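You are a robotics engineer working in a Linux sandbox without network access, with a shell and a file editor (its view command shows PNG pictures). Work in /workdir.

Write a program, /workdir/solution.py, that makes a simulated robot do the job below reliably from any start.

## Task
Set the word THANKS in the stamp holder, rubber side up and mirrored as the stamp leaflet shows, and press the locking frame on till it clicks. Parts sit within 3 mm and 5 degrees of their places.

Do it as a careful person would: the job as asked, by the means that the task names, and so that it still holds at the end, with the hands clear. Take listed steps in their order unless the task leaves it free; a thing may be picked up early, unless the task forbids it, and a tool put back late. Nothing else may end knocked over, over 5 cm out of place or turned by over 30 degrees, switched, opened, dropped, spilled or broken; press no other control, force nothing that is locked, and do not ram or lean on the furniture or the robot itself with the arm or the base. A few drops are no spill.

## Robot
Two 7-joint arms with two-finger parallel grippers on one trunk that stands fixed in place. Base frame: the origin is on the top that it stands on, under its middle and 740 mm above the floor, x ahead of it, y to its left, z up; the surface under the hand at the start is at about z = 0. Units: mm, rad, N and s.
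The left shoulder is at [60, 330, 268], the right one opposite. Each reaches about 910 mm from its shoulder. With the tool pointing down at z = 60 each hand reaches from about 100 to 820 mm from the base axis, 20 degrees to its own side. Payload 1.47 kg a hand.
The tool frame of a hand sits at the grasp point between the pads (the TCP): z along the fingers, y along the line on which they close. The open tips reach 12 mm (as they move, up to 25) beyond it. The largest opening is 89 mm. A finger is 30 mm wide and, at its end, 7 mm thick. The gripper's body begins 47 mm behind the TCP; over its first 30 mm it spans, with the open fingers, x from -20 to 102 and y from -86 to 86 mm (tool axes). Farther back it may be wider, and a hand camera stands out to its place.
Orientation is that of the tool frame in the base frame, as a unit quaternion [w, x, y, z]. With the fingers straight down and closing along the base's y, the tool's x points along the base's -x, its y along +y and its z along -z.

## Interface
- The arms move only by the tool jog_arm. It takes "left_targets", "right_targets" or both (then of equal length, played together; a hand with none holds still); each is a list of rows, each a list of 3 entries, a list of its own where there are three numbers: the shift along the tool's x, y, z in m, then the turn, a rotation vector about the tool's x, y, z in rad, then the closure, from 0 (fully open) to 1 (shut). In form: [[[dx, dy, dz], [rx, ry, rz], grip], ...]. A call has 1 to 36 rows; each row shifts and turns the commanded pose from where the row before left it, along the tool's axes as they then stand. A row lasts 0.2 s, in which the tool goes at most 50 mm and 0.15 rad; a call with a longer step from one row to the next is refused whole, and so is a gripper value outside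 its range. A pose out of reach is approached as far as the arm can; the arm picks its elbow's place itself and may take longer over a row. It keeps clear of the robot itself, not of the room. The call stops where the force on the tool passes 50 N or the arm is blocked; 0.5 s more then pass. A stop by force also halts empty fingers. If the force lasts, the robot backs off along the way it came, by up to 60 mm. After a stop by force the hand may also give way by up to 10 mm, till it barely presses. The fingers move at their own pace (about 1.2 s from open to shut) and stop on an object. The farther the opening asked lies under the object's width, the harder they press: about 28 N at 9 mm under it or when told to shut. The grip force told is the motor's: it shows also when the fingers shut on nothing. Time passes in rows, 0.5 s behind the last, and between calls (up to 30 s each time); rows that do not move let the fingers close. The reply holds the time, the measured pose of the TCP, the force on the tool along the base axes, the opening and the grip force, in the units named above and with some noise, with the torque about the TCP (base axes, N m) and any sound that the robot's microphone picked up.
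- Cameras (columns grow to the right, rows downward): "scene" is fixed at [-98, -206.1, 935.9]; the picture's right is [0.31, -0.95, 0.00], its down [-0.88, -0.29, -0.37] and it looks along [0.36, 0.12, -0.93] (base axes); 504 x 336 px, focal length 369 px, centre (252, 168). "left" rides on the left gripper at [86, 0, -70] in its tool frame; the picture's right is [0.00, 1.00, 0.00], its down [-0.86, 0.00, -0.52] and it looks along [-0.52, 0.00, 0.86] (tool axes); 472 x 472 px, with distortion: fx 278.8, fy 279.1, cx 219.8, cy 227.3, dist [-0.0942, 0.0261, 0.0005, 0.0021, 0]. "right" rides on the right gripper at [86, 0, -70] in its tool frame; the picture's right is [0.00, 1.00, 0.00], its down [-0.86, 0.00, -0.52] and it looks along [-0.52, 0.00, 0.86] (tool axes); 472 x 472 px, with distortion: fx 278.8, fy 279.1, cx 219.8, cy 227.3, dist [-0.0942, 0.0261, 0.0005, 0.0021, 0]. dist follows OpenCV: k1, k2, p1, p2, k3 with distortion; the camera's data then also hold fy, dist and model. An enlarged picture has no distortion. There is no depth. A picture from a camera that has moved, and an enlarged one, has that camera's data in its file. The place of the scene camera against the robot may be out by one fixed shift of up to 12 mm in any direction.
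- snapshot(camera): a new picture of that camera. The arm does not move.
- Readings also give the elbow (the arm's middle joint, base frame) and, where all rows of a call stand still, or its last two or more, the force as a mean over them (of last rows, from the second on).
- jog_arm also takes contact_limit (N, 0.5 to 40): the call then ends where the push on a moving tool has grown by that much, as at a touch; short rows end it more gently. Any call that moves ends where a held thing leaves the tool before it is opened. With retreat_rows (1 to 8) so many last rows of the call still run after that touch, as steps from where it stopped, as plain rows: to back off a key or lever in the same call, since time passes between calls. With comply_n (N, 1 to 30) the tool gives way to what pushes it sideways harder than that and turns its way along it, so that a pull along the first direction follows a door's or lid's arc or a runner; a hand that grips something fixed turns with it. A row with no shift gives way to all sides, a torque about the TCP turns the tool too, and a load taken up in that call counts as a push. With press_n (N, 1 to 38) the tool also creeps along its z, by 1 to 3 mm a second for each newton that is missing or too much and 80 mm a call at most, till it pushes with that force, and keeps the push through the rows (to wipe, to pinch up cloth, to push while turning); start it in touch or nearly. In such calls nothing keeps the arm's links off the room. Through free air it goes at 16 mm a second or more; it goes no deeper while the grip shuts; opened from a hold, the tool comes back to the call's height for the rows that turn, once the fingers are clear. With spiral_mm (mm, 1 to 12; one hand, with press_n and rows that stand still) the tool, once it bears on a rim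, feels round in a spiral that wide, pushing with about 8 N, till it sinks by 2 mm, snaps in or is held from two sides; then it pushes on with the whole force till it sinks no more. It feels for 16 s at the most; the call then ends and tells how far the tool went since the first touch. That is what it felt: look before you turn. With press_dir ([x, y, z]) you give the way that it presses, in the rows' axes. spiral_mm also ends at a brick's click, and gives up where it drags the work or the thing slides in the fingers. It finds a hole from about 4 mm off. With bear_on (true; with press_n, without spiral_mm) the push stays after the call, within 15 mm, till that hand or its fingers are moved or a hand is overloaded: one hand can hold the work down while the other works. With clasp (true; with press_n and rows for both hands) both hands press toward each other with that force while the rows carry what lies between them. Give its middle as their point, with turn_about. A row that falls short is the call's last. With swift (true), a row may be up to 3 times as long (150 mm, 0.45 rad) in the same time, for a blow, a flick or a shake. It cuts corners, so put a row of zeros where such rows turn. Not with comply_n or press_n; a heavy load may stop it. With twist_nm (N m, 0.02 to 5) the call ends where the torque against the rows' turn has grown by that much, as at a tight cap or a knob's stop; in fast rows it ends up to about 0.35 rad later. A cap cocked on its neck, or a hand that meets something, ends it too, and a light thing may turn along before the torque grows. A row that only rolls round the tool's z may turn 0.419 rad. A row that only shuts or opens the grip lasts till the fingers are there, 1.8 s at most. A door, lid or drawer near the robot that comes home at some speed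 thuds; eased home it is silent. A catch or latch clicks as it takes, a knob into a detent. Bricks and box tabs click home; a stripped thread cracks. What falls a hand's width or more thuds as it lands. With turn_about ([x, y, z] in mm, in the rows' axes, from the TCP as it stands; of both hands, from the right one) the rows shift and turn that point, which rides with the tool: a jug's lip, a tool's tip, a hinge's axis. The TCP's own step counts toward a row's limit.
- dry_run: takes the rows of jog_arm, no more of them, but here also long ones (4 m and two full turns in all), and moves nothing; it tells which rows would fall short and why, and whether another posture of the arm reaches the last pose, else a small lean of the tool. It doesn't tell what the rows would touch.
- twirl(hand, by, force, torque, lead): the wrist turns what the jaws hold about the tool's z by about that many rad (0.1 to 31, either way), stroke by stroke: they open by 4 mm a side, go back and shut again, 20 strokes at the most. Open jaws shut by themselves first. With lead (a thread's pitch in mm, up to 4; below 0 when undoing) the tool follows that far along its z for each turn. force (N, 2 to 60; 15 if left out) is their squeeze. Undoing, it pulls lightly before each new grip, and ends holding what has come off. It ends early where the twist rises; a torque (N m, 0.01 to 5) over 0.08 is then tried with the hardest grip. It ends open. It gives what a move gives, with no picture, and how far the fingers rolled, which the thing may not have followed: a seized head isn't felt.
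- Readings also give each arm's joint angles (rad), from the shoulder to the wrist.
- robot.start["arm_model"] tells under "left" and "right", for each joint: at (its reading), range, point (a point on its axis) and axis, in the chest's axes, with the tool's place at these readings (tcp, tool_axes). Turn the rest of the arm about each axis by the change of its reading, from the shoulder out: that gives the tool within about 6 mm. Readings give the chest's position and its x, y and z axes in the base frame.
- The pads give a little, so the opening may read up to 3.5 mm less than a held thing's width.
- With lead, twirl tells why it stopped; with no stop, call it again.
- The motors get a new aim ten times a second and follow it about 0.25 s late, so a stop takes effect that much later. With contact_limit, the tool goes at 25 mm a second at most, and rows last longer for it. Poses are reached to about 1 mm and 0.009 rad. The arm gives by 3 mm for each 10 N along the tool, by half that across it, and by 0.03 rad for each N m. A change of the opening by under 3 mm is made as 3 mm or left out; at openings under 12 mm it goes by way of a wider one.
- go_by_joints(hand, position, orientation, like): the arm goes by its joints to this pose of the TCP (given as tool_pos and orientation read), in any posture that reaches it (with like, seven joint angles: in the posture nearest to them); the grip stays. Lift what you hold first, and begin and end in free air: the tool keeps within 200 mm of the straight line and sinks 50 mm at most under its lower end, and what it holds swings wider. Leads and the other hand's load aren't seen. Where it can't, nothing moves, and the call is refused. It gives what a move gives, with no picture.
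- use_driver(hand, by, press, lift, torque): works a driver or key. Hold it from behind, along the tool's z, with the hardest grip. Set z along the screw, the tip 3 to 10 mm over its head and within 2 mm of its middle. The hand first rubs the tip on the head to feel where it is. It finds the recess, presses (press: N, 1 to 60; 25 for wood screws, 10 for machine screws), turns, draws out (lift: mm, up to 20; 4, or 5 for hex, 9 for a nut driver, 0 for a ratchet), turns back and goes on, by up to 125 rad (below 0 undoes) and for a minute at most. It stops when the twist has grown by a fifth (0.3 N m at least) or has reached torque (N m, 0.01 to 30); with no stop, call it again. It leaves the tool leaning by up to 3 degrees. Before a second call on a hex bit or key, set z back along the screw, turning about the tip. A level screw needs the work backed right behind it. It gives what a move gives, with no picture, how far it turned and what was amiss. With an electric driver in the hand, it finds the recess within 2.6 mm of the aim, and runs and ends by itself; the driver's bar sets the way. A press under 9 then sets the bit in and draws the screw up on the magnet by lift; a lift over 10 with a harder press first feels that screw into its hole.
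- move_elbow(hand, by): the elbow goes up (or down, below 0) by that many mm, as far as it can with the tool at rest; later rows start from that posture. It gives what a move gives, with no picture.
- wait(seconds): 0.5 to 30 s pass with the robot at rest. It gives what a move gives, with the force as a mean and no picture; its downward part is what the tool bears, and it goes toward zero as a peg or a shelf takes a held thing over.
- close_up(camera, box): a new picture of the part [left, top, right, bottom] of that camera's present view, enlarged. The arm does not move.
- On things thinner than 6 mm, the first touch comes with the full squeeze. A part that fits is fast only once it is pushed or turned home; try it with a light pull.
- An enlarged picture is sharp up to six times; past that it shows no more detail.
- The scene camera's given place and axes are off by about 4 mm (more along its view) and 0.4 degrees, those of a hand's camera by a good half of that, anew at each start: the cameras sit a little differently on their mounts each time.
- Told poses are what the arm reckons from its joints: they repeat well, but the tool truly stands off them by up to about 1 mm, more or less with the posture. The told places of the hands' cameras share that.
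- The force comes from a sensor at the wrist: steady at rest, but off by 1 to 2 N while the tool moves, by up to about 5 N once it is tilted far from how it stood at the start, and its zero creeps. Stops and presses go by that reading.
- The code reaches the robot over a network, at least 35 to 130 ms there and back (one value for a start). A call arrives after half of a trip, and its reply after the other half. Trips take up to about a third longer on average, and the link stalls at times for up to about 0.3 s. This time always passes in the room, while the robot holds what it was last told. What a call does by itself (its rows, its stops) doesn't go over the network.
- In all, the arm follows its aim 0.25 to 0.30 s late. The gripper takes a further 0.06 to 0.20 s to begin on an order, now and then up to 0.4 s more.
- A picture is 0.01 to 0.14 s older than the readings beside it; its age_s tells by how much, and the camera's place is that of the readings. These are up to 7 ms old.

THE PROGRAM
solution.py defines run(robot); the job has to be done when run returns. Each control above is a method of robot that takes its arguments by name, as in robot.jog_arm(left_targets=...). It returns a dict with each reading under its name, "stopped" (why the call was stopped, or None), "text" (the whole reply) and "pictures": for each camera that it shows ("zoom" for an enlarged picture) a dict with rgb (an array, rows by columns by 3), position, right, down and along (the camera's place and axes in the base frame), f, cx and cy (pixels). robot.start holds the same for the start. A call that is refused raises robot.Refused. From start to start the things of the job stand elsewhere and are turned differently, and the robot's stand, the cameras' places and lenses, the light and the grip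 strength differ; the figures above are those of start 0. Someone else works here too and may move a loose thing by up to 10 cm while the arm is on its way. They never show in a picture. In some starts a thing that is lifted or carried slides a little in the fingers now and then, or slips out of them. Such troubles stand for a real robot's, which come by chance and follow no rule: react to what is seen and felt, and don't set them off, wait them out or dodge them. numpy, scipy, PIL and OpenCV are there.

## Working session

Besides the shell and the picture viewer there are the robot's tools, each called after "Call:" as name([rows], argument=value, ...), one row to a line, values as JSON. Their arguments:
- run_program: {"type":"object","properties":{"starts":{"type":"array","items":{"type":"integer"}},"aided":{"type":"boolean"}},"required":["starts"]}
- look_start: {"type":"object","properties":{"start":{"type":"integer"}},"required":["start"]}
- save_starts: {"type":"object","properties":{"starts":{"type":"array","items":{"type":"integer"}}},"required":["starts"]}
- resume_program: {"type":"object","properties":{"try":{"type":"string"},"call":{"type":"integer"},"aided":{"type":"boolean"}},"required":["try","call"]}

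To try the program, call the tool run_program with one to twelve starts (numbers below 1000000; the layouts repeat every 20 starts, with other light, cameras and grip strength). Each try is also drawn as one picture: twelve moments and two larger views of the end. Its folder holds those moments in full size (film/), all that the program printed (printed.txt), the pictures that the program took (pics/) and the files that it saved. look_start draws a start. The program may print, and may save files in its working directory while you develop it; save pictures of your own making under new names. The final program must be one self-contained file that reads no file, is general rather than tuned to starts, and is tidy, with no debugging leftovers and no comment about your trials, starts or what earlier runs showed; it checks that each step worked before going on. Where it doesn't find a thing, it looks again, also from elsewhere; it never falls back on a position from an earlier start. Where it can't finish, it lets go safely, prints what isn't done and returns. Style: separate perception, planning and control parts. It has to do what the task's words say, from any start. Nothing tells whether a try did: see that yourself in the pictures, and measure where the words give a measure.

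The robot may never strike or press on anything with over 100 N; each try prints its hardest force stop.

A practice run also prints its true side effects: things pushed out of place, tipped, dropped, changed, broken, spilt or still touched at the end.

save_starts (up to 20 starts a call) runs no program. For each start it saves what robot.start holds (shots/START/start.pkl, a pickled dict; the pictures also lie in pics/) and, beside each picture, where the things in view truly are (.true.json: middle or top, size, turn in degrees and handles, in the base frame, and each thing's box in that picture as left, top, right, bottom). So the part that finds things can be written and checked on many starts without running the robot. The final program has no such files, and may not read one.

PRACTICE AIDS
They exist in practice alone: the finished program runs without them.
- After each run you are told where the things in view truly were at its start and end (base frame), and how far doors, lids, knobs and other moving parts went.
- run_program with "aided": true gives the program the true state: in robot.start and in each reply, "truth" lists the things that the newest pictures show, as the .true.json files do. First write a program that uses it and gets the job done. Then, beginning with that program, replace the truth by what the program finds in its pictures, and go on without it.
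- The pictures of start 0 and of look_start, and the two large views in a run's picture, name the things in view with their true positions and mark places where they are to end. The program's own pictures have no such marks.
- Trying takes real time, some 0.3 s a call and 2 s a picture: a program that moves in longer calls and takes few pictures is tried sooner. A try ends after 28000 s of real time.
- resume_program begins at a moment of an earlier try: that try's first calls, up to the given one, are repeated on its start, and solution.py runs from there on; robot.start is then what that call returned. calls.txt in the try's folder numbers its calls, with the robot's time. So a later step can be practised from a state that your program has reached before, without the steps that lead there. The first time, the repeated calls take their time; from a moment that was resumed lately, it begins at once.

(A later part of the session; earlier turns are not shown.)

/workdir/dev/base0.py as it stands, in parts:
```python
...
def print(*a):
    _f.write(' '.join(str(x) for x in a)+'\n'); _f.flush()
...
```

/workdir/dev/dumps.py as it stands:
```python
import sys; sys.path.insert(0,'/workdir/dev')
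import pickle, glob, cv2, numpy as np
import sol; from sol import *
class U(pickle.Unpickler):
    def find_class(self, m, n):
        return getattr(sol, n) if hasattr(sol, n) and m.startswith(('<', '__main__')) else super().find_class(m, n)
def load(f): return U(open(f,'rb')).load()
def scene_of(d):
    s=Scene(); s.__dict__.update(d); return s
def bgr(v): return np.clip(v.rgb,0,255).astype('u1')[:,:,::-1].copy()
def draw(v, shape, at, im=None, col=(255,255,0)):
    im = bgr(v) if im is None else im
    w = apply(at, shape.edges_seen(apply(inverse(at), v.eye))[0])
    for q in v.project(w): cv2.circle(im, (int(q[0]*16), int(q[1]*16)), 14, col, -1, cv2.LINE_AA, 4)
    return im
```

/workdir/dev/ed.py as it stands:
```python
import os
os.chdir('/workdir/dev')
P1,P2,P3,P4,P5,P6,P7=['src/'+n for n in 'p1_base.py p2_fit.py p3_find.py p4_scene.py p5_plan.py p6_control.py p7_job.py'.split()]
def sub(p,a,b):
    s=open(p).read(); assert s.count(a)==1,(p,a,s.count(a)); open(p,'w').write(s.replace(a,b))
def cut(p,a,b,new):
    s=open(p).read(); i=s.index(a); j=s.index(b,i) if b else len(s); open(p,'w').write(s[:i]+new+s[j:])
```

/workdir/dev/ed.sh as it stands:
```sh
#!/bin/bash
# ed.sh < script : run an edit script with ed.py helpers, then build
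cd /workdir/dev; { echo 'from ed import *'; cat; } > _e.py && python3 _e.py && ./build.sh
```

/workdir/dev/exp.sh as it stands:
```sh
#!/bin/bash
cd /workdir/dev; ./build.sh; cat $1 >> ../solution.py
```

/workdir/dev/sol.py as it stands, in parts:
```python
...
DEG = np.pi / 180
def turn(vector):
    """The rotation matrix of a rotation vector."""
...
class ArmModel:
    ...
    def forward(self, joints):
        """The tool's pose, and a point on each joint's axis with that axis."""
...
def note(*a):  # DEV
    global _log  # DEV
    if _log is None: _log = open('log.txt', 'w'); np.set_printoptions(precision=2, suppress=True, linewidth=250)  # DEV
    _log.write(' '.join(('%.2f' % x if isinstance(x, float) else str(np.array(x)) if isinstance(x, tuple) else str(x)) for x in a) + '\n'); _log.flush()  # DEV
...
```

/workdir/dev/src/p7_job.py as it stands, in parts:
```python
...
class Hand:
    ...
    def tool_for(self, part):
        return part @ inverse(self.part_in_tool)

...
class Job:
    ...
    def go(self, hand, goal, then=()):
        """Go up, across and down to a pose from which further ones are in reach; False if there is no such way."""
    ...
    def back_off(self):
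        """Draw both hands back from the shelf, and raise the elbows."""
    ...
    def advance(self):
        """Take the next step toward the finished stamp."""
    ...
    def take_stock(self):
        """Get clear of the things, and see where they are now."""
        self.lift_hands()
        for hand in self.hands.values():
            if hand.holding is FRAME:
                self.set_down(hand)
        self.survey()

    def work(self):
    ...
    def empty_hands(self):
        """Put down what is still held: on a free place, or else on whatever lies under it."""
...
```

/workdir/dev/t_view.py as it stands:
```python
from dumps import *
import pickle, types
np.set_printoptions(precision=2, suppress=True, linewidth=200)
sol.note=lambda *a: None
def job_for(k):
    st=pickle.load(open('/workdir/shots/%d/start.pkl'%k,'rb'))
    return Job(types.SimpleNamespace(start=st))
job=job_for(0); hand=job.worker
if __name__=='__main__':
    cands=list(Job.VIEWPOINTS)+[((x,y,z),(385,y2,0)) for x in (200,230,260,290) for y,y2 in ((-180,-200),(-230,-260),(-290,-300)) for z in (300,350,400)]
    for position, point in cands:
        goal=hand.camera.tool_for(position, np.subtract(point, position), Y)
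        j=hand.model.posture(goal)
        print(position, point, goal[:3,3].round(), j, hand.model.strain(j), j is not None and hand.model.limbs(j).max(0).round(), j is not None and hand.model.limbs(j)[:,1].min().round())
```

```bash
cd /workdir/dev; ./ed.sh <<'E'
cut(P7, "    VIEWPOINTS = [", "    SIDES = [", """    # The camera's place, the point that it looks at, and by how many degrees it is turned about the vertical.
    VIEWPOINTS = [((185, -70, 470), (385, -10, 0), 0), ((200, 60, 400), (350, 140, 0), 0), ((200, -200, 400), (385, -240, 0), 0),
                  ((280, 170, 300), (370, 300, 0), 0), ((190, 0, 360), (140, 0, 0), -60)]
""")
sub(P7, "    STEPS_PER_PART = 70\n", "    STEPS_PER_PART, MISHAPS_IN_A_ROW = 50, 8\n")
sub(P7, """        self.moved_aside = set()
""", """        self.moved_aside, self.mishaps = set(), 0
""")
sub(P7, '''        """Take the working hand from one viewpoint over the table to the next."""
''', '''        """Take the working hand from one viewpoint over the table to the next; with each mishap they shift a little."""
''')
sub(P7, """        for position, point in self.VIEWPOINTS:
            if self.go(hand, hand.camera.tool_for(position, np.subtract(point, position), Y)):
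""", """        shift = min(8 * self.mishaps, 30) * turn(Z * 2.4 * self.mishaps) @ X
        for position, point, spin in self.VIEWPOINTS:
            if self.go(hand, hand.camera.tool_for(position + shift, np.subtract(point, position), turn(Z * spin * DEG) @ Y)):
""")
cut(P7, "    def work(self):", "    def empty_hands(", '''    def work(self):
        """Go on step by step, and take stock after each mishap, till the frame is locked or nothing helps."""
        self.back_off()
        steps = collections.Counter()
        while not self.locked and self.mishaps < self.MISHAPS_IN_A_ROW and steps[len(self.scene.seated)] < self.STEPS_PER_PART:
            try:
                if self.mishaps or not steps:
                    self.take_stock()
                steps[len(self.scene.seated)] += 1
                self.advance()
                self.mishaps = 0
            except Mishap as mishap:
                note('MISHAP', mishap)  # DEV
                print(f'Looking again: {mishap}')
                self.mishaps += 1

''')
E
grep -n "not steps" -B4 -A8 src/p7_job.py | head -30; ./exp.sh x_pegdrop.py
```

```text
685-        self.back_off()
686-        steps = collections.Counter()
687-        while not self.locked and self.mishaps < self.MISHAPS_IN_A_ROW and steps[len(self.scene.seated)] < self.STEPS_PER_PART:
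688-            try:
689:                if self.mishaps or not steps:
690-                    self.take_stock()
691-                steps[len(self.scene.seated)] += 1
692-                self.advance()
693-                self.mishaps = 0
694-            except Mishap as mishap:
695-                note('MISHAP', mishap)  # DEV
696-                print(f'Looking again: {mishap}')
697-                self.mishaps += 1
```

Call:
run_program(starts=[40,43,49,51,54,57], aided=true)

```text
start 40: the program crashed; ended at 813 s after 803 calls; force stops 0; side effects: none; picture: runs/035_start40/film.png
truly, at the start (base frame, mm): pink letter peg middle [160.0, -160.0, 28.0], turned -108.0 degrees; yellow letter peg middle [291.0, -236.0, 18.0], turned 148.0 degrees; green letter peg middle [196.0, -110.0, 28.0], turned 7.0 degrees; blue letter peg middle [115.0, 30.0, 28.0], turned -9.0 degrees; orange letter peg middle [152.0, 72.0, 28.0], turned -5.0 degrees; purple letter peg middle [145.0, 128.0, 28.0], turned -120.0 degrees; locking frame middle [295.0, 0.0, 18.0], turned -88.0 degrees; stamp leaflet middle [479.0, 55.0, 133.0], turned -88.0 degrees; stamp project board middle [227.0, 0.0, 14.0], turned -90.0 degrees; stamp holder middle [209.0, 0.0, 21.0], turned -90.0 degrees; red twine spool middle [577.0, -530.0, 40.0], turned 90.0 degrees
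truly, at the end (base frame, mm): pink letter peg middle [210.0, -58.0, 38.0], turned -90.0 degrees; yellow letter peg middle [210.0, -35.0, 38.0], turned 90.0 degrees; green letter peg middle [209.0, -12.0, 38.0], turned -90.0 degrees; blue letter peg middle [-9.0, 157.0, 10.0], turned 167.0 degrees; orange letter peg middle [152.0, 72.0, 28.0], turned -5.0 degrees; purple letter peg middle [145.0, 128.0, 28.0], turned -120.0 degrees; locking frame middle [296.0, 0.0, 18.0], turned -88.0 degrees; stamp holder middle [209.0, 0.0, 21.0], turned -90.0 degrees; stamp project board middle [227.0, 0.0, 14.0], turned -90.0 degrees; stamp leaflet middle [479.0, 55.0, 133.0], turned -88.0 degrees
DROP T here ([160.0, -113.0, 20.0], 90)
Looking again: dropped
DROP T way ([204.0, 29.0, 42.0], 90)
Looking again: dropped
DROP T way ([286.0, 121.0, 21.0], 98)
Looking again: dropped
DROP N here ([-9.0, 157.0, 10.0], 90)
Looking again: dropped
Looking again: the board, the leaflet or the holder was not found
Looking again: the board, the leaflet or the holder was not found
Looking again: the board, the leaflet or the holder was not found
Looking again: the board, the leaflet or the holder was not found
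Looking again: the board, the leaflet or the holder was not found
Looking again: the board, the leaflet or the holder was not found
Looking again: the board, the leaflet or the holder was not found
Traceback (most recent call last):
  File "solution.py", line 2511, in run
    stage()
    ~~~~~^^
  File "solution.py", line 2431, in withdraw
    self.park(hand)
    ~~~~~~~~~^^^^^^
  File "solution.py", line 1787, in park
    raise Mishap(f'the {hand.side} arm found no way to its parking place')
<run_path>.Mishap: the right arm found no way to its parking place

start 43: the program ran to its end; ended at 557 s after 548 calls; force stops 0; side effects: none; picture: runs/035_start43/film.png
truly, at the start (base frame, mm): pink letter peg middle [177.0, 207.0, 10.0], turned -80.0 degrees; yellow letter peg middle [414.0, -144.0, 28.0], turned 13.0 degrees; green letter peg middle [304.0, -137.0, 28.0], turned -114.0 degrees; blue letter peg middle [349.0, 121.0, 28.0], turned 144.0 degrees; orange letter peg middle [252.0, -87.0, 28.0], turned -74.0 degrees; purple letter peg middle [223.0, -40.0, 28.0], turned 132.0 degrees; locking frame middle [395.0, 0.0, 18.0], turned -88.0 degrees; stamp holder middle [309.0, 0.0, 21.0], turned -90.0 degrees; stamp leaflet middle [567.0, 0.0, 133.0], turned -90.0 degrees; stamp project board middle [327.0, 0.0, 14.0], turned -90.0 degrees
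truly, at the end (base frame, mm): pink letter peg middle [310.0, -57.0, 38.0], turned -90.0 degrees; yellow letter peg middle [310.0, -33.0, 38.0], turned -89.0 degrees; green letter peg middle [310.0, -10.0, 38.0], turned -90.0 degrees; blue letter peg middle [310.0, 13.0, 38.0], turned 90.0 degrees; orange letter peg middle [309.0, 36.0, 38.0], turned -90.0 degrees; purple letter peg middle [309.0, 59.0, 38.0], turned 90.0 degrees; locking frame middle [310.0, 1.0, 30.0], turned -90.0 degrees; red twine spool middle [677.0, -530.0, 40.0], turned 90.0 degrees
DROP N way ([357.0, 79.0, 29.0], 60)
Looking again: dropped
The word is set and the frame has clicked on.

start 49: the program ran to its end; ended at 1576 s after 1400 calls; force stops 0; side effects: none; picture: runs/035_start49/film.png
truly, at the start (base frame, mm): pink letter peg middle [139.0, -46.0, 28.0], turned 12.0 degrees; yellow letter peg middle [297.0, -122.0, 28.0], turned -125.0 degrees; green letter peg middle [142.0, 157.0, 28.0], turned -11.0 degrees; blue letter peg middle [58.0, -98.0, 10.0], turned 30.0 degrees; orange letter peg middle [205.0, 143.0, 28.0], turned 149.0 degrees; purple letter peg middle [126.0, 10.0, 28.0], turned -152.0 degrees; locking frame middle [295.0, 0.0, 18.0], turned -88.0 degrees; stamp leaflet middle [482.0, -91.0, 133.0], turned -92.0 degrees; stamp project board middle [227.0, 0.0, 14.0], turned -90.0 degrees; stamp holder middle [209.0, 0.0, 21.0], turned -90.0 degrees; purple scrapbook album middle [517.0, 575.0, 48.0], turned -95.0 degrees
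truly, at the end (base frame, mm): pink letter peg middle [209.0, -57.0, 38.0], turned -90.0 degrees; yellow letter peg middle [209.0, -34.0, 38.0], turned -90.0 degrees; green letter peg middle [209.0, -11.0, 38.0], turned -91.0 degrees; blue letter peg middle [209.0, 12.0, 38.0], turned -90.0 degrees; orange letter peg middle [209.0, 36.0, 38.0], turned -90.0 degrees; purple letter peg middle [209.0, 59.0, 38.0], turned -90.0 degrees; locking frame middle [209.0, 1.0, 30.0], turned -90.0 degrees; red twine spool middle [577.0, -530.0, 40.0], turned 90.0 degrees; stamp leaflet middle [482.0, -91.0, 133.0], turned -92.0 degrees
DROP H over ([205.0, -28.0, 50.0], 0)
Looking again: dropped
DROP A here ([133.0, 169.0, 28.0], 0)
Looking again: dropped
DROP N here ([228.0, 165.0, 20.0], 90)
Looking again: dropped
DROP N here ([436.0, 228.0, 10.0], 90)
Looking again: dropped
Looking again: the fingers met something on their way down
DROP N way ([332.0, 183.0, 21.0], 98)
Looking again: dropped
DROP N here ([212.0, 172.0, 21.0], 98)
Looking again: dropped
The word is set and the frame has clicked on.

start 51: the program ran to its end; ended at 791 s after 1008 calls; force stops 0; side effects: none; picture: runs/035_start51/film.png
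truly, at the start (base frame, mm): pink letter peg middle [206.0, 192.0, 28.0], turned 14.0 degrees; yellow letter peg middle [288.0, -112.0, 28.0], turned -58.0 degrees; green letter peg middle [73.0, 144.0, 11.0], turned -37.0 degrees; blue letter peg middle [263.0, 174.0, 28.0], turned 105.0 degrees; orange letter peg middle [60.0, 102.0, 11.0], turned 117.0 degrees; locking frame middle [295.0, 50.0, 18.0], turned -88.0 degrees; stamp leaflet middle [475.0, 34.0, 133.0], turned -87.0 degrees; purple scrapbook album middle [517.0, 625.0, 48.0], turned -95.0 degrees; stamp holder middle [209.0, 50.0, 21.0], turned -90.0 degrees; stamp project board middle [227.0, 50.0, 14.0], turned -90.0 degrees; grey scrapbook album middle [517.0, 625.0, 16.0], turned -87.0 degrees
truly, at the end (base frame, mm): pink letter peg middle [209.0, -8.0, 38.0], turned -90.0 degrees; yellow letter peg middle [209.0, 15.0, 38.0], turned -91.0 degrees; green letter peg middle [299.0, 263.0, 39.0], turned 59.0 degrees; blue letter peg middle [263.0, 174.0, 28.0], turned 105.0 degrees; orange letter peg middle [310.0, -95.0, 21.0], turned -160.0 degrees; locking frame middle [295.0, 50.0, 18.0], turned -88.0 degrees; red twine spool middle [577.0, -480.0, 40.0], turned 90.0 degrees
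Looking again: the fingers shut to 0.0 mm
DROP H way ([285.0, -21.0, 37.0], 99)
Looking again: dropped
DROP H way ([247.0, -48.0, 20.0], 90)
Looking again: dropped
Looking again: the right arm was stopped on its way: stopped (right hand): the arm was blocked; the commanded pose is now the measured one
Looking again: the board, the leaflet or the holder was not found
Looking again: the board, the leaflet or the holder was not found
Looking again: the board, the leaflet or the holder was not found
Looking again: the board, the leaflet or the holder was not found
Looking again: the board, the leaflet or the holder was not found
Looking again: the board, the leaflet or the holder was not found
Looking again: the board, the leaflet or the holder was not found
Not done: these letters are not set: A, N, K, S.
Not done: the frame has not clicked on.

start 54: the program ran to its end; ended at 1640 s after 1607 calls; force stops 0; side effects: none; picture: runs/035_start54/film.png
truly, at the start (base frame, mm): pink letter peg middle [88.0, 233.0, 10.0], turned -166.0 degrees; yellow letter peg middle [308.0, -75.0, 28.0], turned -50.0 degrees; green letter peg middle [153.0, -124.0, 28.0], turned 33.0 degrees; blue letter peg middle [196.0, 202.0, 28.0], turned -100.0 degrees; orange letter peg middle [153.0, -27.0, 28.0], turned -117.0 degrees; purple letter peg middle [78.0, -50.0, 11.0], turned -67.0 degrees; locking frame middle [295.0, 50.0, 18.0], turned -88.0 degrees; stamp leaflet middle [474.0, 61.0, 133.0], turned -88.0 degrees; stamp project board middle [227.0, 50.0, 14.0], turned -90.0 degrees; stamp holder middle [209.0, 50.0, 21.0], turned -90.0 degrees
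truly, at the end (base frame, mm): pink letter peg middle [209.0, -6.0, 38.0], turned -91.0 degrees; yellow letter peg middle [209.0, 17.0, 38.0], turned -90.0 degrees; green letter peg middle [209.0, 40.0, 38.0], turned -90.0 degrees; blue letter peg middle [209.0, 64.0, 38.0], turned -90.0 degrees; orange letter peg middle [209.0, 86.0, 38.0], turned -90.0 degrees; purple letter peg middle [209.0, 110.0, 38.0], turned -90.0 degrees; locking frame middle [209.0, 52.0, 30.0], turned -91.0 degrees; red twine spool middle [577.0, -480.0, 40.0], turned 90.0 degrees
Looking again: the fingers shut to 0.0 mm
Looking again: the fingers shut to 0.0 mm
Looking again: the right arm was stopped on its way: stopped (right hand): the held thing left the tool; the commanded pose is now the measured one
DROP T over ([257.0, -38.0, 21.0], 98)
Looking again: dropped
DROP H here ([315.0, -86.0, 28.0], 0)
Looking again: dropped
DROP H over ([205.0, 22.0, 50.0], 0)
Looking again: dropped
DROP H here ([204.0, 23.0, 50.0], 0)
Looking again: dropped
DROP N way ([203.0, 126.0, 50.0], 0)
Looking again: dropped
DROP S here ([156.0, 119.0, 20.0], 90)
Looking again: dropped
The word is set and the frame has clicked on.

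start 57: the program ran to its end; ended at 902 s after 859 calls; force stops 0; side effects: none; picture: runs/035_start57/film.png
truly, at the start (base frame, mm): pink letter peg middle [296.0, 177.0, 28.0], turned 82.0 degrees; yellow letter peg middle [392.0, -133.0, 28.0], turned 27.0 degrees; green letter peg middle [253.0, -110.0, 28.0], turned 175.0 degrees; blue letter peg middle [256.0, 111.0, 28.0], turned 153.0 degrees; orange letter peg middle [223.0, 25.0, 28.0], turned -113.0 degrees; purple letter peg middle [168.0, -129.0, 11.0], turned -83.0 degrees; locking frame middle [395.0, 50.0, 18.0], turned -88.0 degrees; stamp leaflet middle [569.0, -26.0, 133.0], turned -88.0 degrees; stamp holder middle [309.0, 50.0, 21.0], turned -90.0 degrees; stamp project board middle [327.0, 50.0, 14.0], turned -90.0 degrees
truly, at the end (base frame, mm): pink letter peg middle [310.0, -7.0, 38.0], turned -90.0 degrees; yellow letter peg middle [310.0, 17.0, 38.0], turned -90.0 degrees; green letter peg middle [310.0, 40.0, 38.0], turned -90.0 degrees; blue letter peg middle [310.0, 63.0, 38.0], turned -90.0 degrees; orange letter peg middle [310.0, 86.0, 38.0], turned -90.0 degrees; purple letter peg middle [310.0, 109.0, 38.0], turned 90.0 degrees; locking frame middle [310.0, 51.0, 30.0], turned -90.0 degrees; red twine spool middle [677.0, -480.0, 40.0], turned 90.0 degrees
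Looking again: the T is no longer where it was
DROP T way ([348.0, 24.0, 20.0], 90)
Looking again: dropped
DROP H way ([318.0, 35.0, 42.0], 90)
Looking again: dropped
DROP N way ([289.0, 86.0, 50.0], 0)
Looking again: dropped
DROP N over ([299.0, 72.0, 50.0], 0)
Looking again: dropped
DROP N way ([315.0, 62.0, 39.0], 59)
Looking again: dropped
DROP N here ([328.0, -99.0, 28.0], 0)
Looking again: dropped
The word is set and the frame has clicked on.
```

```bash
cd /workdir/runs; awk '/DROP N here/{print prev3; print prev2; print prev1; f=1} {prev3=prev2; prev2=prev1; prev1=$0} f' 035_start40/log.txt | cut -c1-230 | head -14; echo; n=$(grep -n "was blocked" 035_start51/log.txt | head -1 | cut -d: -f1); sed -n "$((n-32)),$((n+14))p" 035_start51/log.txt | cut -c1-260
```

```text
  jog r 3 {} [ 94.4  36.8 113.4] q [ 1.35 -0.15  0.09  2.57  0.15  0.73  1.49] F [-0.5, -0.1, 0.6] op 40.00 None 
  jog r 2 {} [ 94.2  36.6 154. ] q [ 1.34 -0.24  0.1   2.52  0.14  0.87  1.5 ] F [-0.7, -0.3, 0.3] op 40.00 None 
  jog r 1 {} [ 94.2  36.7 153.9] q [ 1.34 -0.24  0.1   2.52  0.14  0.87  1.49] F [-0.5, -0.3, 0.3] op 0.00 None 
DROP N here ([-9.0, 157.0, 10.0], 90)
MISHAP dropped
  jog r 1 {} [ 94.2  36.7 153.9] q [ 1.34 -0.24  0.1   2.52  0.14  0.87  1.49] F [-0.5, -0.2, 0.3] op 88.40 None 
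no route right [254.55 -51.44 388.81] [ 1.34 -0.24  0.1   2.52  0.14  0.87  1.49]
no route right [265.54  85.63 316.67] [ 1.34 -0.24  0.1   2.52  0.14  0.87  1.49]
no route right [ 272.22 -203.2   320.75] [ 1.34 -0.24  0.1   2.52  0.14  0.87  1.49]
no route right [337.93 216.51 218.2 ] [ 1.34 -0.24  0.1   2.52  0.14  0.87  1.49]
no route right [189.19 -26.66 253.22] [ 1.34 -0.24  0.1   2.52  0.14  0.87  1.49]
MISHAP the board, the leaflet or the holder was not found
  jog r 1 {} [ 94.2  36.7 153.9] q [ 1.34 -0.24  0.1   2.52  0.14  0.87  1.49] F [-0.5, -0.2, 0.3] op 88.40 None 
no route right [261.85 -72.79 388.81] [ 1.34 -0.24  0.1   2.52  0.14  0.87  1.49]

  jog l 1 {} [275.6 332.9  76. ] q [-0.02 -0.19  0.    2.72  0.01  1.08  0.35] F [0.3, 0.5, 0.5] op 35.50 None 
  jog l 7 {'contact_limit': 5} [275.6 332.6  41.8] q [-0.02 -0.08  0.    2.74  0.01  0.94  0.35] F [-0.3, 0.2, 0.3] op 35.50 None 
  jog l 9 {'contact_limit': 4} [275.4 332.   35. ] q [-0.02 -0.05  0.    2.74  0.01  0.92  0.35] F [-0.3, 0.1, 1.1] op 35.50 stopped in row 5 (left hand): the force on the tool changed by as much as was asked; the commanded pose now lies on the row's line, as 
  jog l 1 {} [275.4 332.1  35. ] q [-0.02 -0.05  0.    2.74  0.01  0.92  0.35] F [0.0, 0.3, 0.2] op 45.60 None 
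  jog l 3 {} [275.1 332.   90. ] q [-0.02 -0.24  0.    2.71  0.01  1.13  0.35] F [0.1, 0.3, 0.3] op 45.60 None 
  jog l 2 {} [275.3 332.6 159.9] q [-0.02 -0.4   0.    2.61  0.01  1.38  0.35] F [-0.1, 0.1, 0.3] op 45.60 None 
  swing l [-110.2  660.   329.8] q [-1.96 -0.37 -0.07  2.11 -0.02  1.4  -2.02] [ 0.09 -0.   -0.08 -0.   -0.02 -0.    0.02] None 
  swing r [260.1  40.3 199.8] q [ 0.97 -0.13  0.1   2.27  0.01  1.    2.11] [-0.11 -0.    0.1   0.    0.01 -0.   -0.01] None 
  swing r [276.1 330.3 105.4] q [ 1.2   0.7  -0.    1.5   0.43  0.68  2.12] [-0.    0.   -0.   -0.01 -0.    0.01 -0.  ] None 
  jog r 1 {} [276.7 331.   92.2] q [1.2  0.72 0.01 1.51 0.44 0.64 2.11] F [0.7, -0.6, 0.3] op 34.00 None 
  peg A [(np.float64(1.75), 0.86, 97), (np.float64(1.75), 0.86, 97), (np.float64(1.44), 0.54, 97)]
hover A stand right tip [-0.    2.13 13.71] tool z [-0.13  0.37 -0.92] [267.75 350.79  13.49] [1.79 0.  ] 0.86
  snap 74
  jog r 1 {} [275.3 328.4  78.9] q [1.2  0.74 0.01 1.52 0.44 0.62 2.1 ] F [0.9, -0.6, 0.4] op 34.00 None 
  jog r 9 {'contact_limit': 5} [275.9 328.2  36.5] q [1.18 0.81 0.03 1.52 0.46 0.55 2.06] F [0.9, -0.8, 0.6] op 34.00 None 
  jog r 1 {} [275.9 328.2  36.5] q [1.18 0.81 0.03 1.52 0.46 0.55 2.06] F [0.9, -0.7, 0.7] op 19.90 None 
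  jog r 3 {} [275.4 327.8  91.2] q [1.2  0.72 0.01 1.52 0.44 0.64 2.11] F [0.9, -0.7, 0.4] op 19.90 None 
  snap 75
held [-0.08 -0.2   0.41] [-0.28  0.28  0.28] 0.90 229
  jog r 1 {} [275.3 327.8 104.9] q [1.2  0.69 0.   1.52 0.43 0.67 2.12] F [0.8, -0.7, 0.3] op 19.90 None 
  declined go_by_joints was refused: it found no way there; nothing moved
  declined go_by_joints was refused: it found no way there; nothing moved
  declined go_by_joints was refused: it found no way there; nothing moved
  jog r 5 {} [277.2 327.4 280.5] q [ 1.2   0.54 -0.04  1.26  0.33  1.06  2.27] F [0.9, -0.4, 0.4] op 19.90 None 
  declined go_by_joints was refused: it found no way there; nothing moved
  declined go_by_joints was refused: it found no way there; nothing moved
  jog r 3 {} [277.  327.6 360.1] q [ 1.19  0.59 -0.04  0.97  0.31  1.3   2.35] F [0.6, -0.8, 0.6] op 19.90 None 
  declined go_by_joints was refused: it found no way there; nothing moved
no route right [282.51 313.41  76.75] [ 1.19  0.59 -0.04  0.97  0.31  1.3   2.35]
  declined go_by_joints was refused: it found no way there; nothing moved
  declined go_by_joints was refused: it found no way there; nothing moved
  declined go_by_joints was refused: it found no way there; nothing moved
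  swing r [302.9 259.2 367.2] q [1.01 0.74 0.08 0.62 0.29 1.76 1.66] [ 0.23  1.46  0.08 -2.05  0.29  0.57  4.25] stopped (right hand): the arm was blocked; the commanded pose is now the measured one the right forearm leant on something, up to 51 N / stops so f
MISHAP the right arm was stopped on its way: stopped (right hand): the arm was blocked; the commanded pose is now the measured one
no route right [253.73 -51.83 388.89] [1.01 0.73 0.08 0.63 0.29 1.76 1.66]
no route right [264.74  85.22 316.75] [1.01 0.73 0.08 0.63 0.29 1.76 1.66]
no route right [ 271.37 -203.5   320.86] [1.01 0.73 0.08 0.63 0.29 1.76 1.66]
no route right [337.16 216.03 218.24] [1.01 0.73 0.08 0.63 0.29 1.76 1.66]
no route right [188.6  -26.2  253.73] [1.01 0.73 0.08 0.63 0.29 1.76 1.66]
MISHAP the board, the leaflet or the holder was not found
no route right [261.03 -73.17 388.89] [1.01 0.73 0.08 0.63 0.29 1.76 1.66]
no route right [272.04  63.87 316.75] [1.01 0.73 0.08 0.63 0.29 1.76 1.66]
no route right [ 278.67 -224.84  320.86] [1.01 0.73 0.08 0.63 0.29 1.76 1.66]
no route right [344.46 194.69 218.24] [1.01 0.73 0.08 0.63 0.29 1.76 1.66]
no route right [195.9  -47.54 253.73] [1.01 0.73 0.08 0.63 0.29 1.76 1.66]
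MISHAP the board, the leaflet or the holder was not found
no route right [274.23 -38.19 388.89] [1.01 0.73 0.08 0.63 0.29 1.76 1.66]
```

```bash
cd /workdir/dev; ls ../runs/035_start51/route*.pkl | head -3; grep "was blocked" ../runs/035_start51/log.txt | head -1 | cut -c1-700; grep -n "go_by_joints" ../runs/035_start51/calls.txt | tail -12 | cut -c1-330; cat > /tmp/t.py <<'E'
import sys; sys.path.insert(0,'/workdir/dev')
from t_view import *
m=hand.model
for q in ([1.19,0.59,-0.04,0.97,0.31,1.3,2.35],[1.01,0.74,0.08,0.62,0.29,1.76,1.66]):
    t,p,a=m.forward(np.array(q)); print(t[:3,3], t[:3,2], '\n', p)
E
python3 /tmp/t.py
```

```text
../runs/035_start51/route054.pkl
../runs/035_start51/route055.pkl
../runs/035_start51/route056.pkl
  swing r [302.9 259.2 367.2] q [1.01 0.74 0.08 0.62 0.29 1.76 1.66] [ 0.23  1.46  0.08 -2.05  0.29  0.57  4.25] stopped (right hand): the arm was blocked; the commanded pose is now the measured one the right forearm leant on something, up to 51 N / stops so far: 1 / stopped (right hand): the arm was blocked; the commanded pose is now the measured one
744:744 652.7 s go_by_joints
749:749 657.0 s go_by_joints
754:754 661.3 s go_by_joints
759:759 665.2 s go_by_joints
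767:767 671.3 s go_by_joints
781:781 684.8 s go_by_joints
794:794 702.8 s go_by_joints
798:798 709.2 s go_by_joints
799:799 710.9 s go_by_joints
817:817 730.7 s go_by_joints
997:997 785.9 s go_by_joints
998:998 791.1 s go_by_joints
[274.9  328.91 356.52] [-0.14  0.36 -0.92] 
 [[  60.13 -330.08  268.  ]
 [  60.13 -330.08  268.  ]
 [ 120.69 -178.64  511.48]
 [ 138.77 -138.99  482.23]
 [ 274.44  174.55  563.49]
 [ 274.44  174.55  563.49]
 [ 295.63  274.38  494.49]]
[305.06 258.67 366.54] [-0.28  0.17 -0.94] 
 [[  60.13 -330.08  268.  ]
 [  60.13 -330.08  268.  ]
 [ 165.19 -162.65  484.37]
 [ 182.11 -127.74  449.03]
 [ 342.14  147.74  596.73]
 [ 342.14  147.74  596.73]
 [ 347.59  232.84  507.83]]
```

View /workdir/runs/035_start51/film.png

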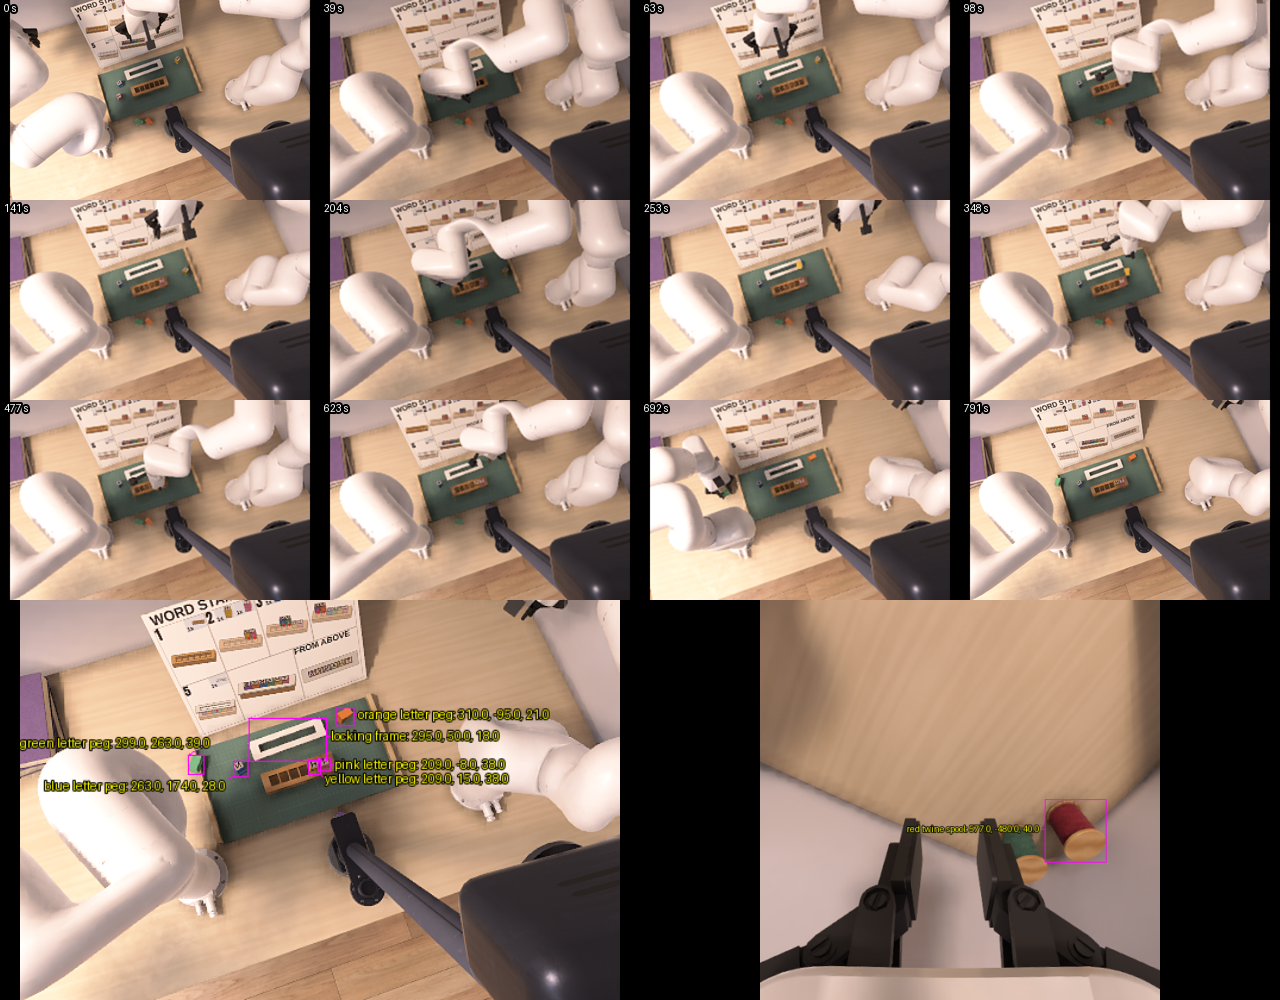

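```bash
cd /workdir/dev; wc -l src/*.py; cat build.sh; cat ed.sh; cat exp.sh
```

```text
   350 src/p1_base.py
   183 src/p2_fit.py
   384 src/p3_find.py
    68 src/p4_scene.py
   560 src/p5_plan.py
   171 src/p6_control.py
   731 src/p7_job.py
    26 src/p9_dev.py
  2473 total
#!/bin/bash
# build.sh: dev build -> sol.py and ../solution.py ; build.sh final: strip DEV lines
cd /workdir/dev; cat src/p*.py > sol.py
if [ "$1" = final ]; then grep -v '# DEV$' sol.py > ../solution.py; else cp sol.py ../solution.py; fi
#!/bin/bash
# ed.sh < script : run an edit script with ed.py helpers, then build
cd /workdir/dev; { echo 'from ed import *'; cat; } > _e.py && python3 _e.py && ./build.sh
#!/bin/bash
cd /workdir/dev; ./build.sh; cat $1 >> ../solution.py
```

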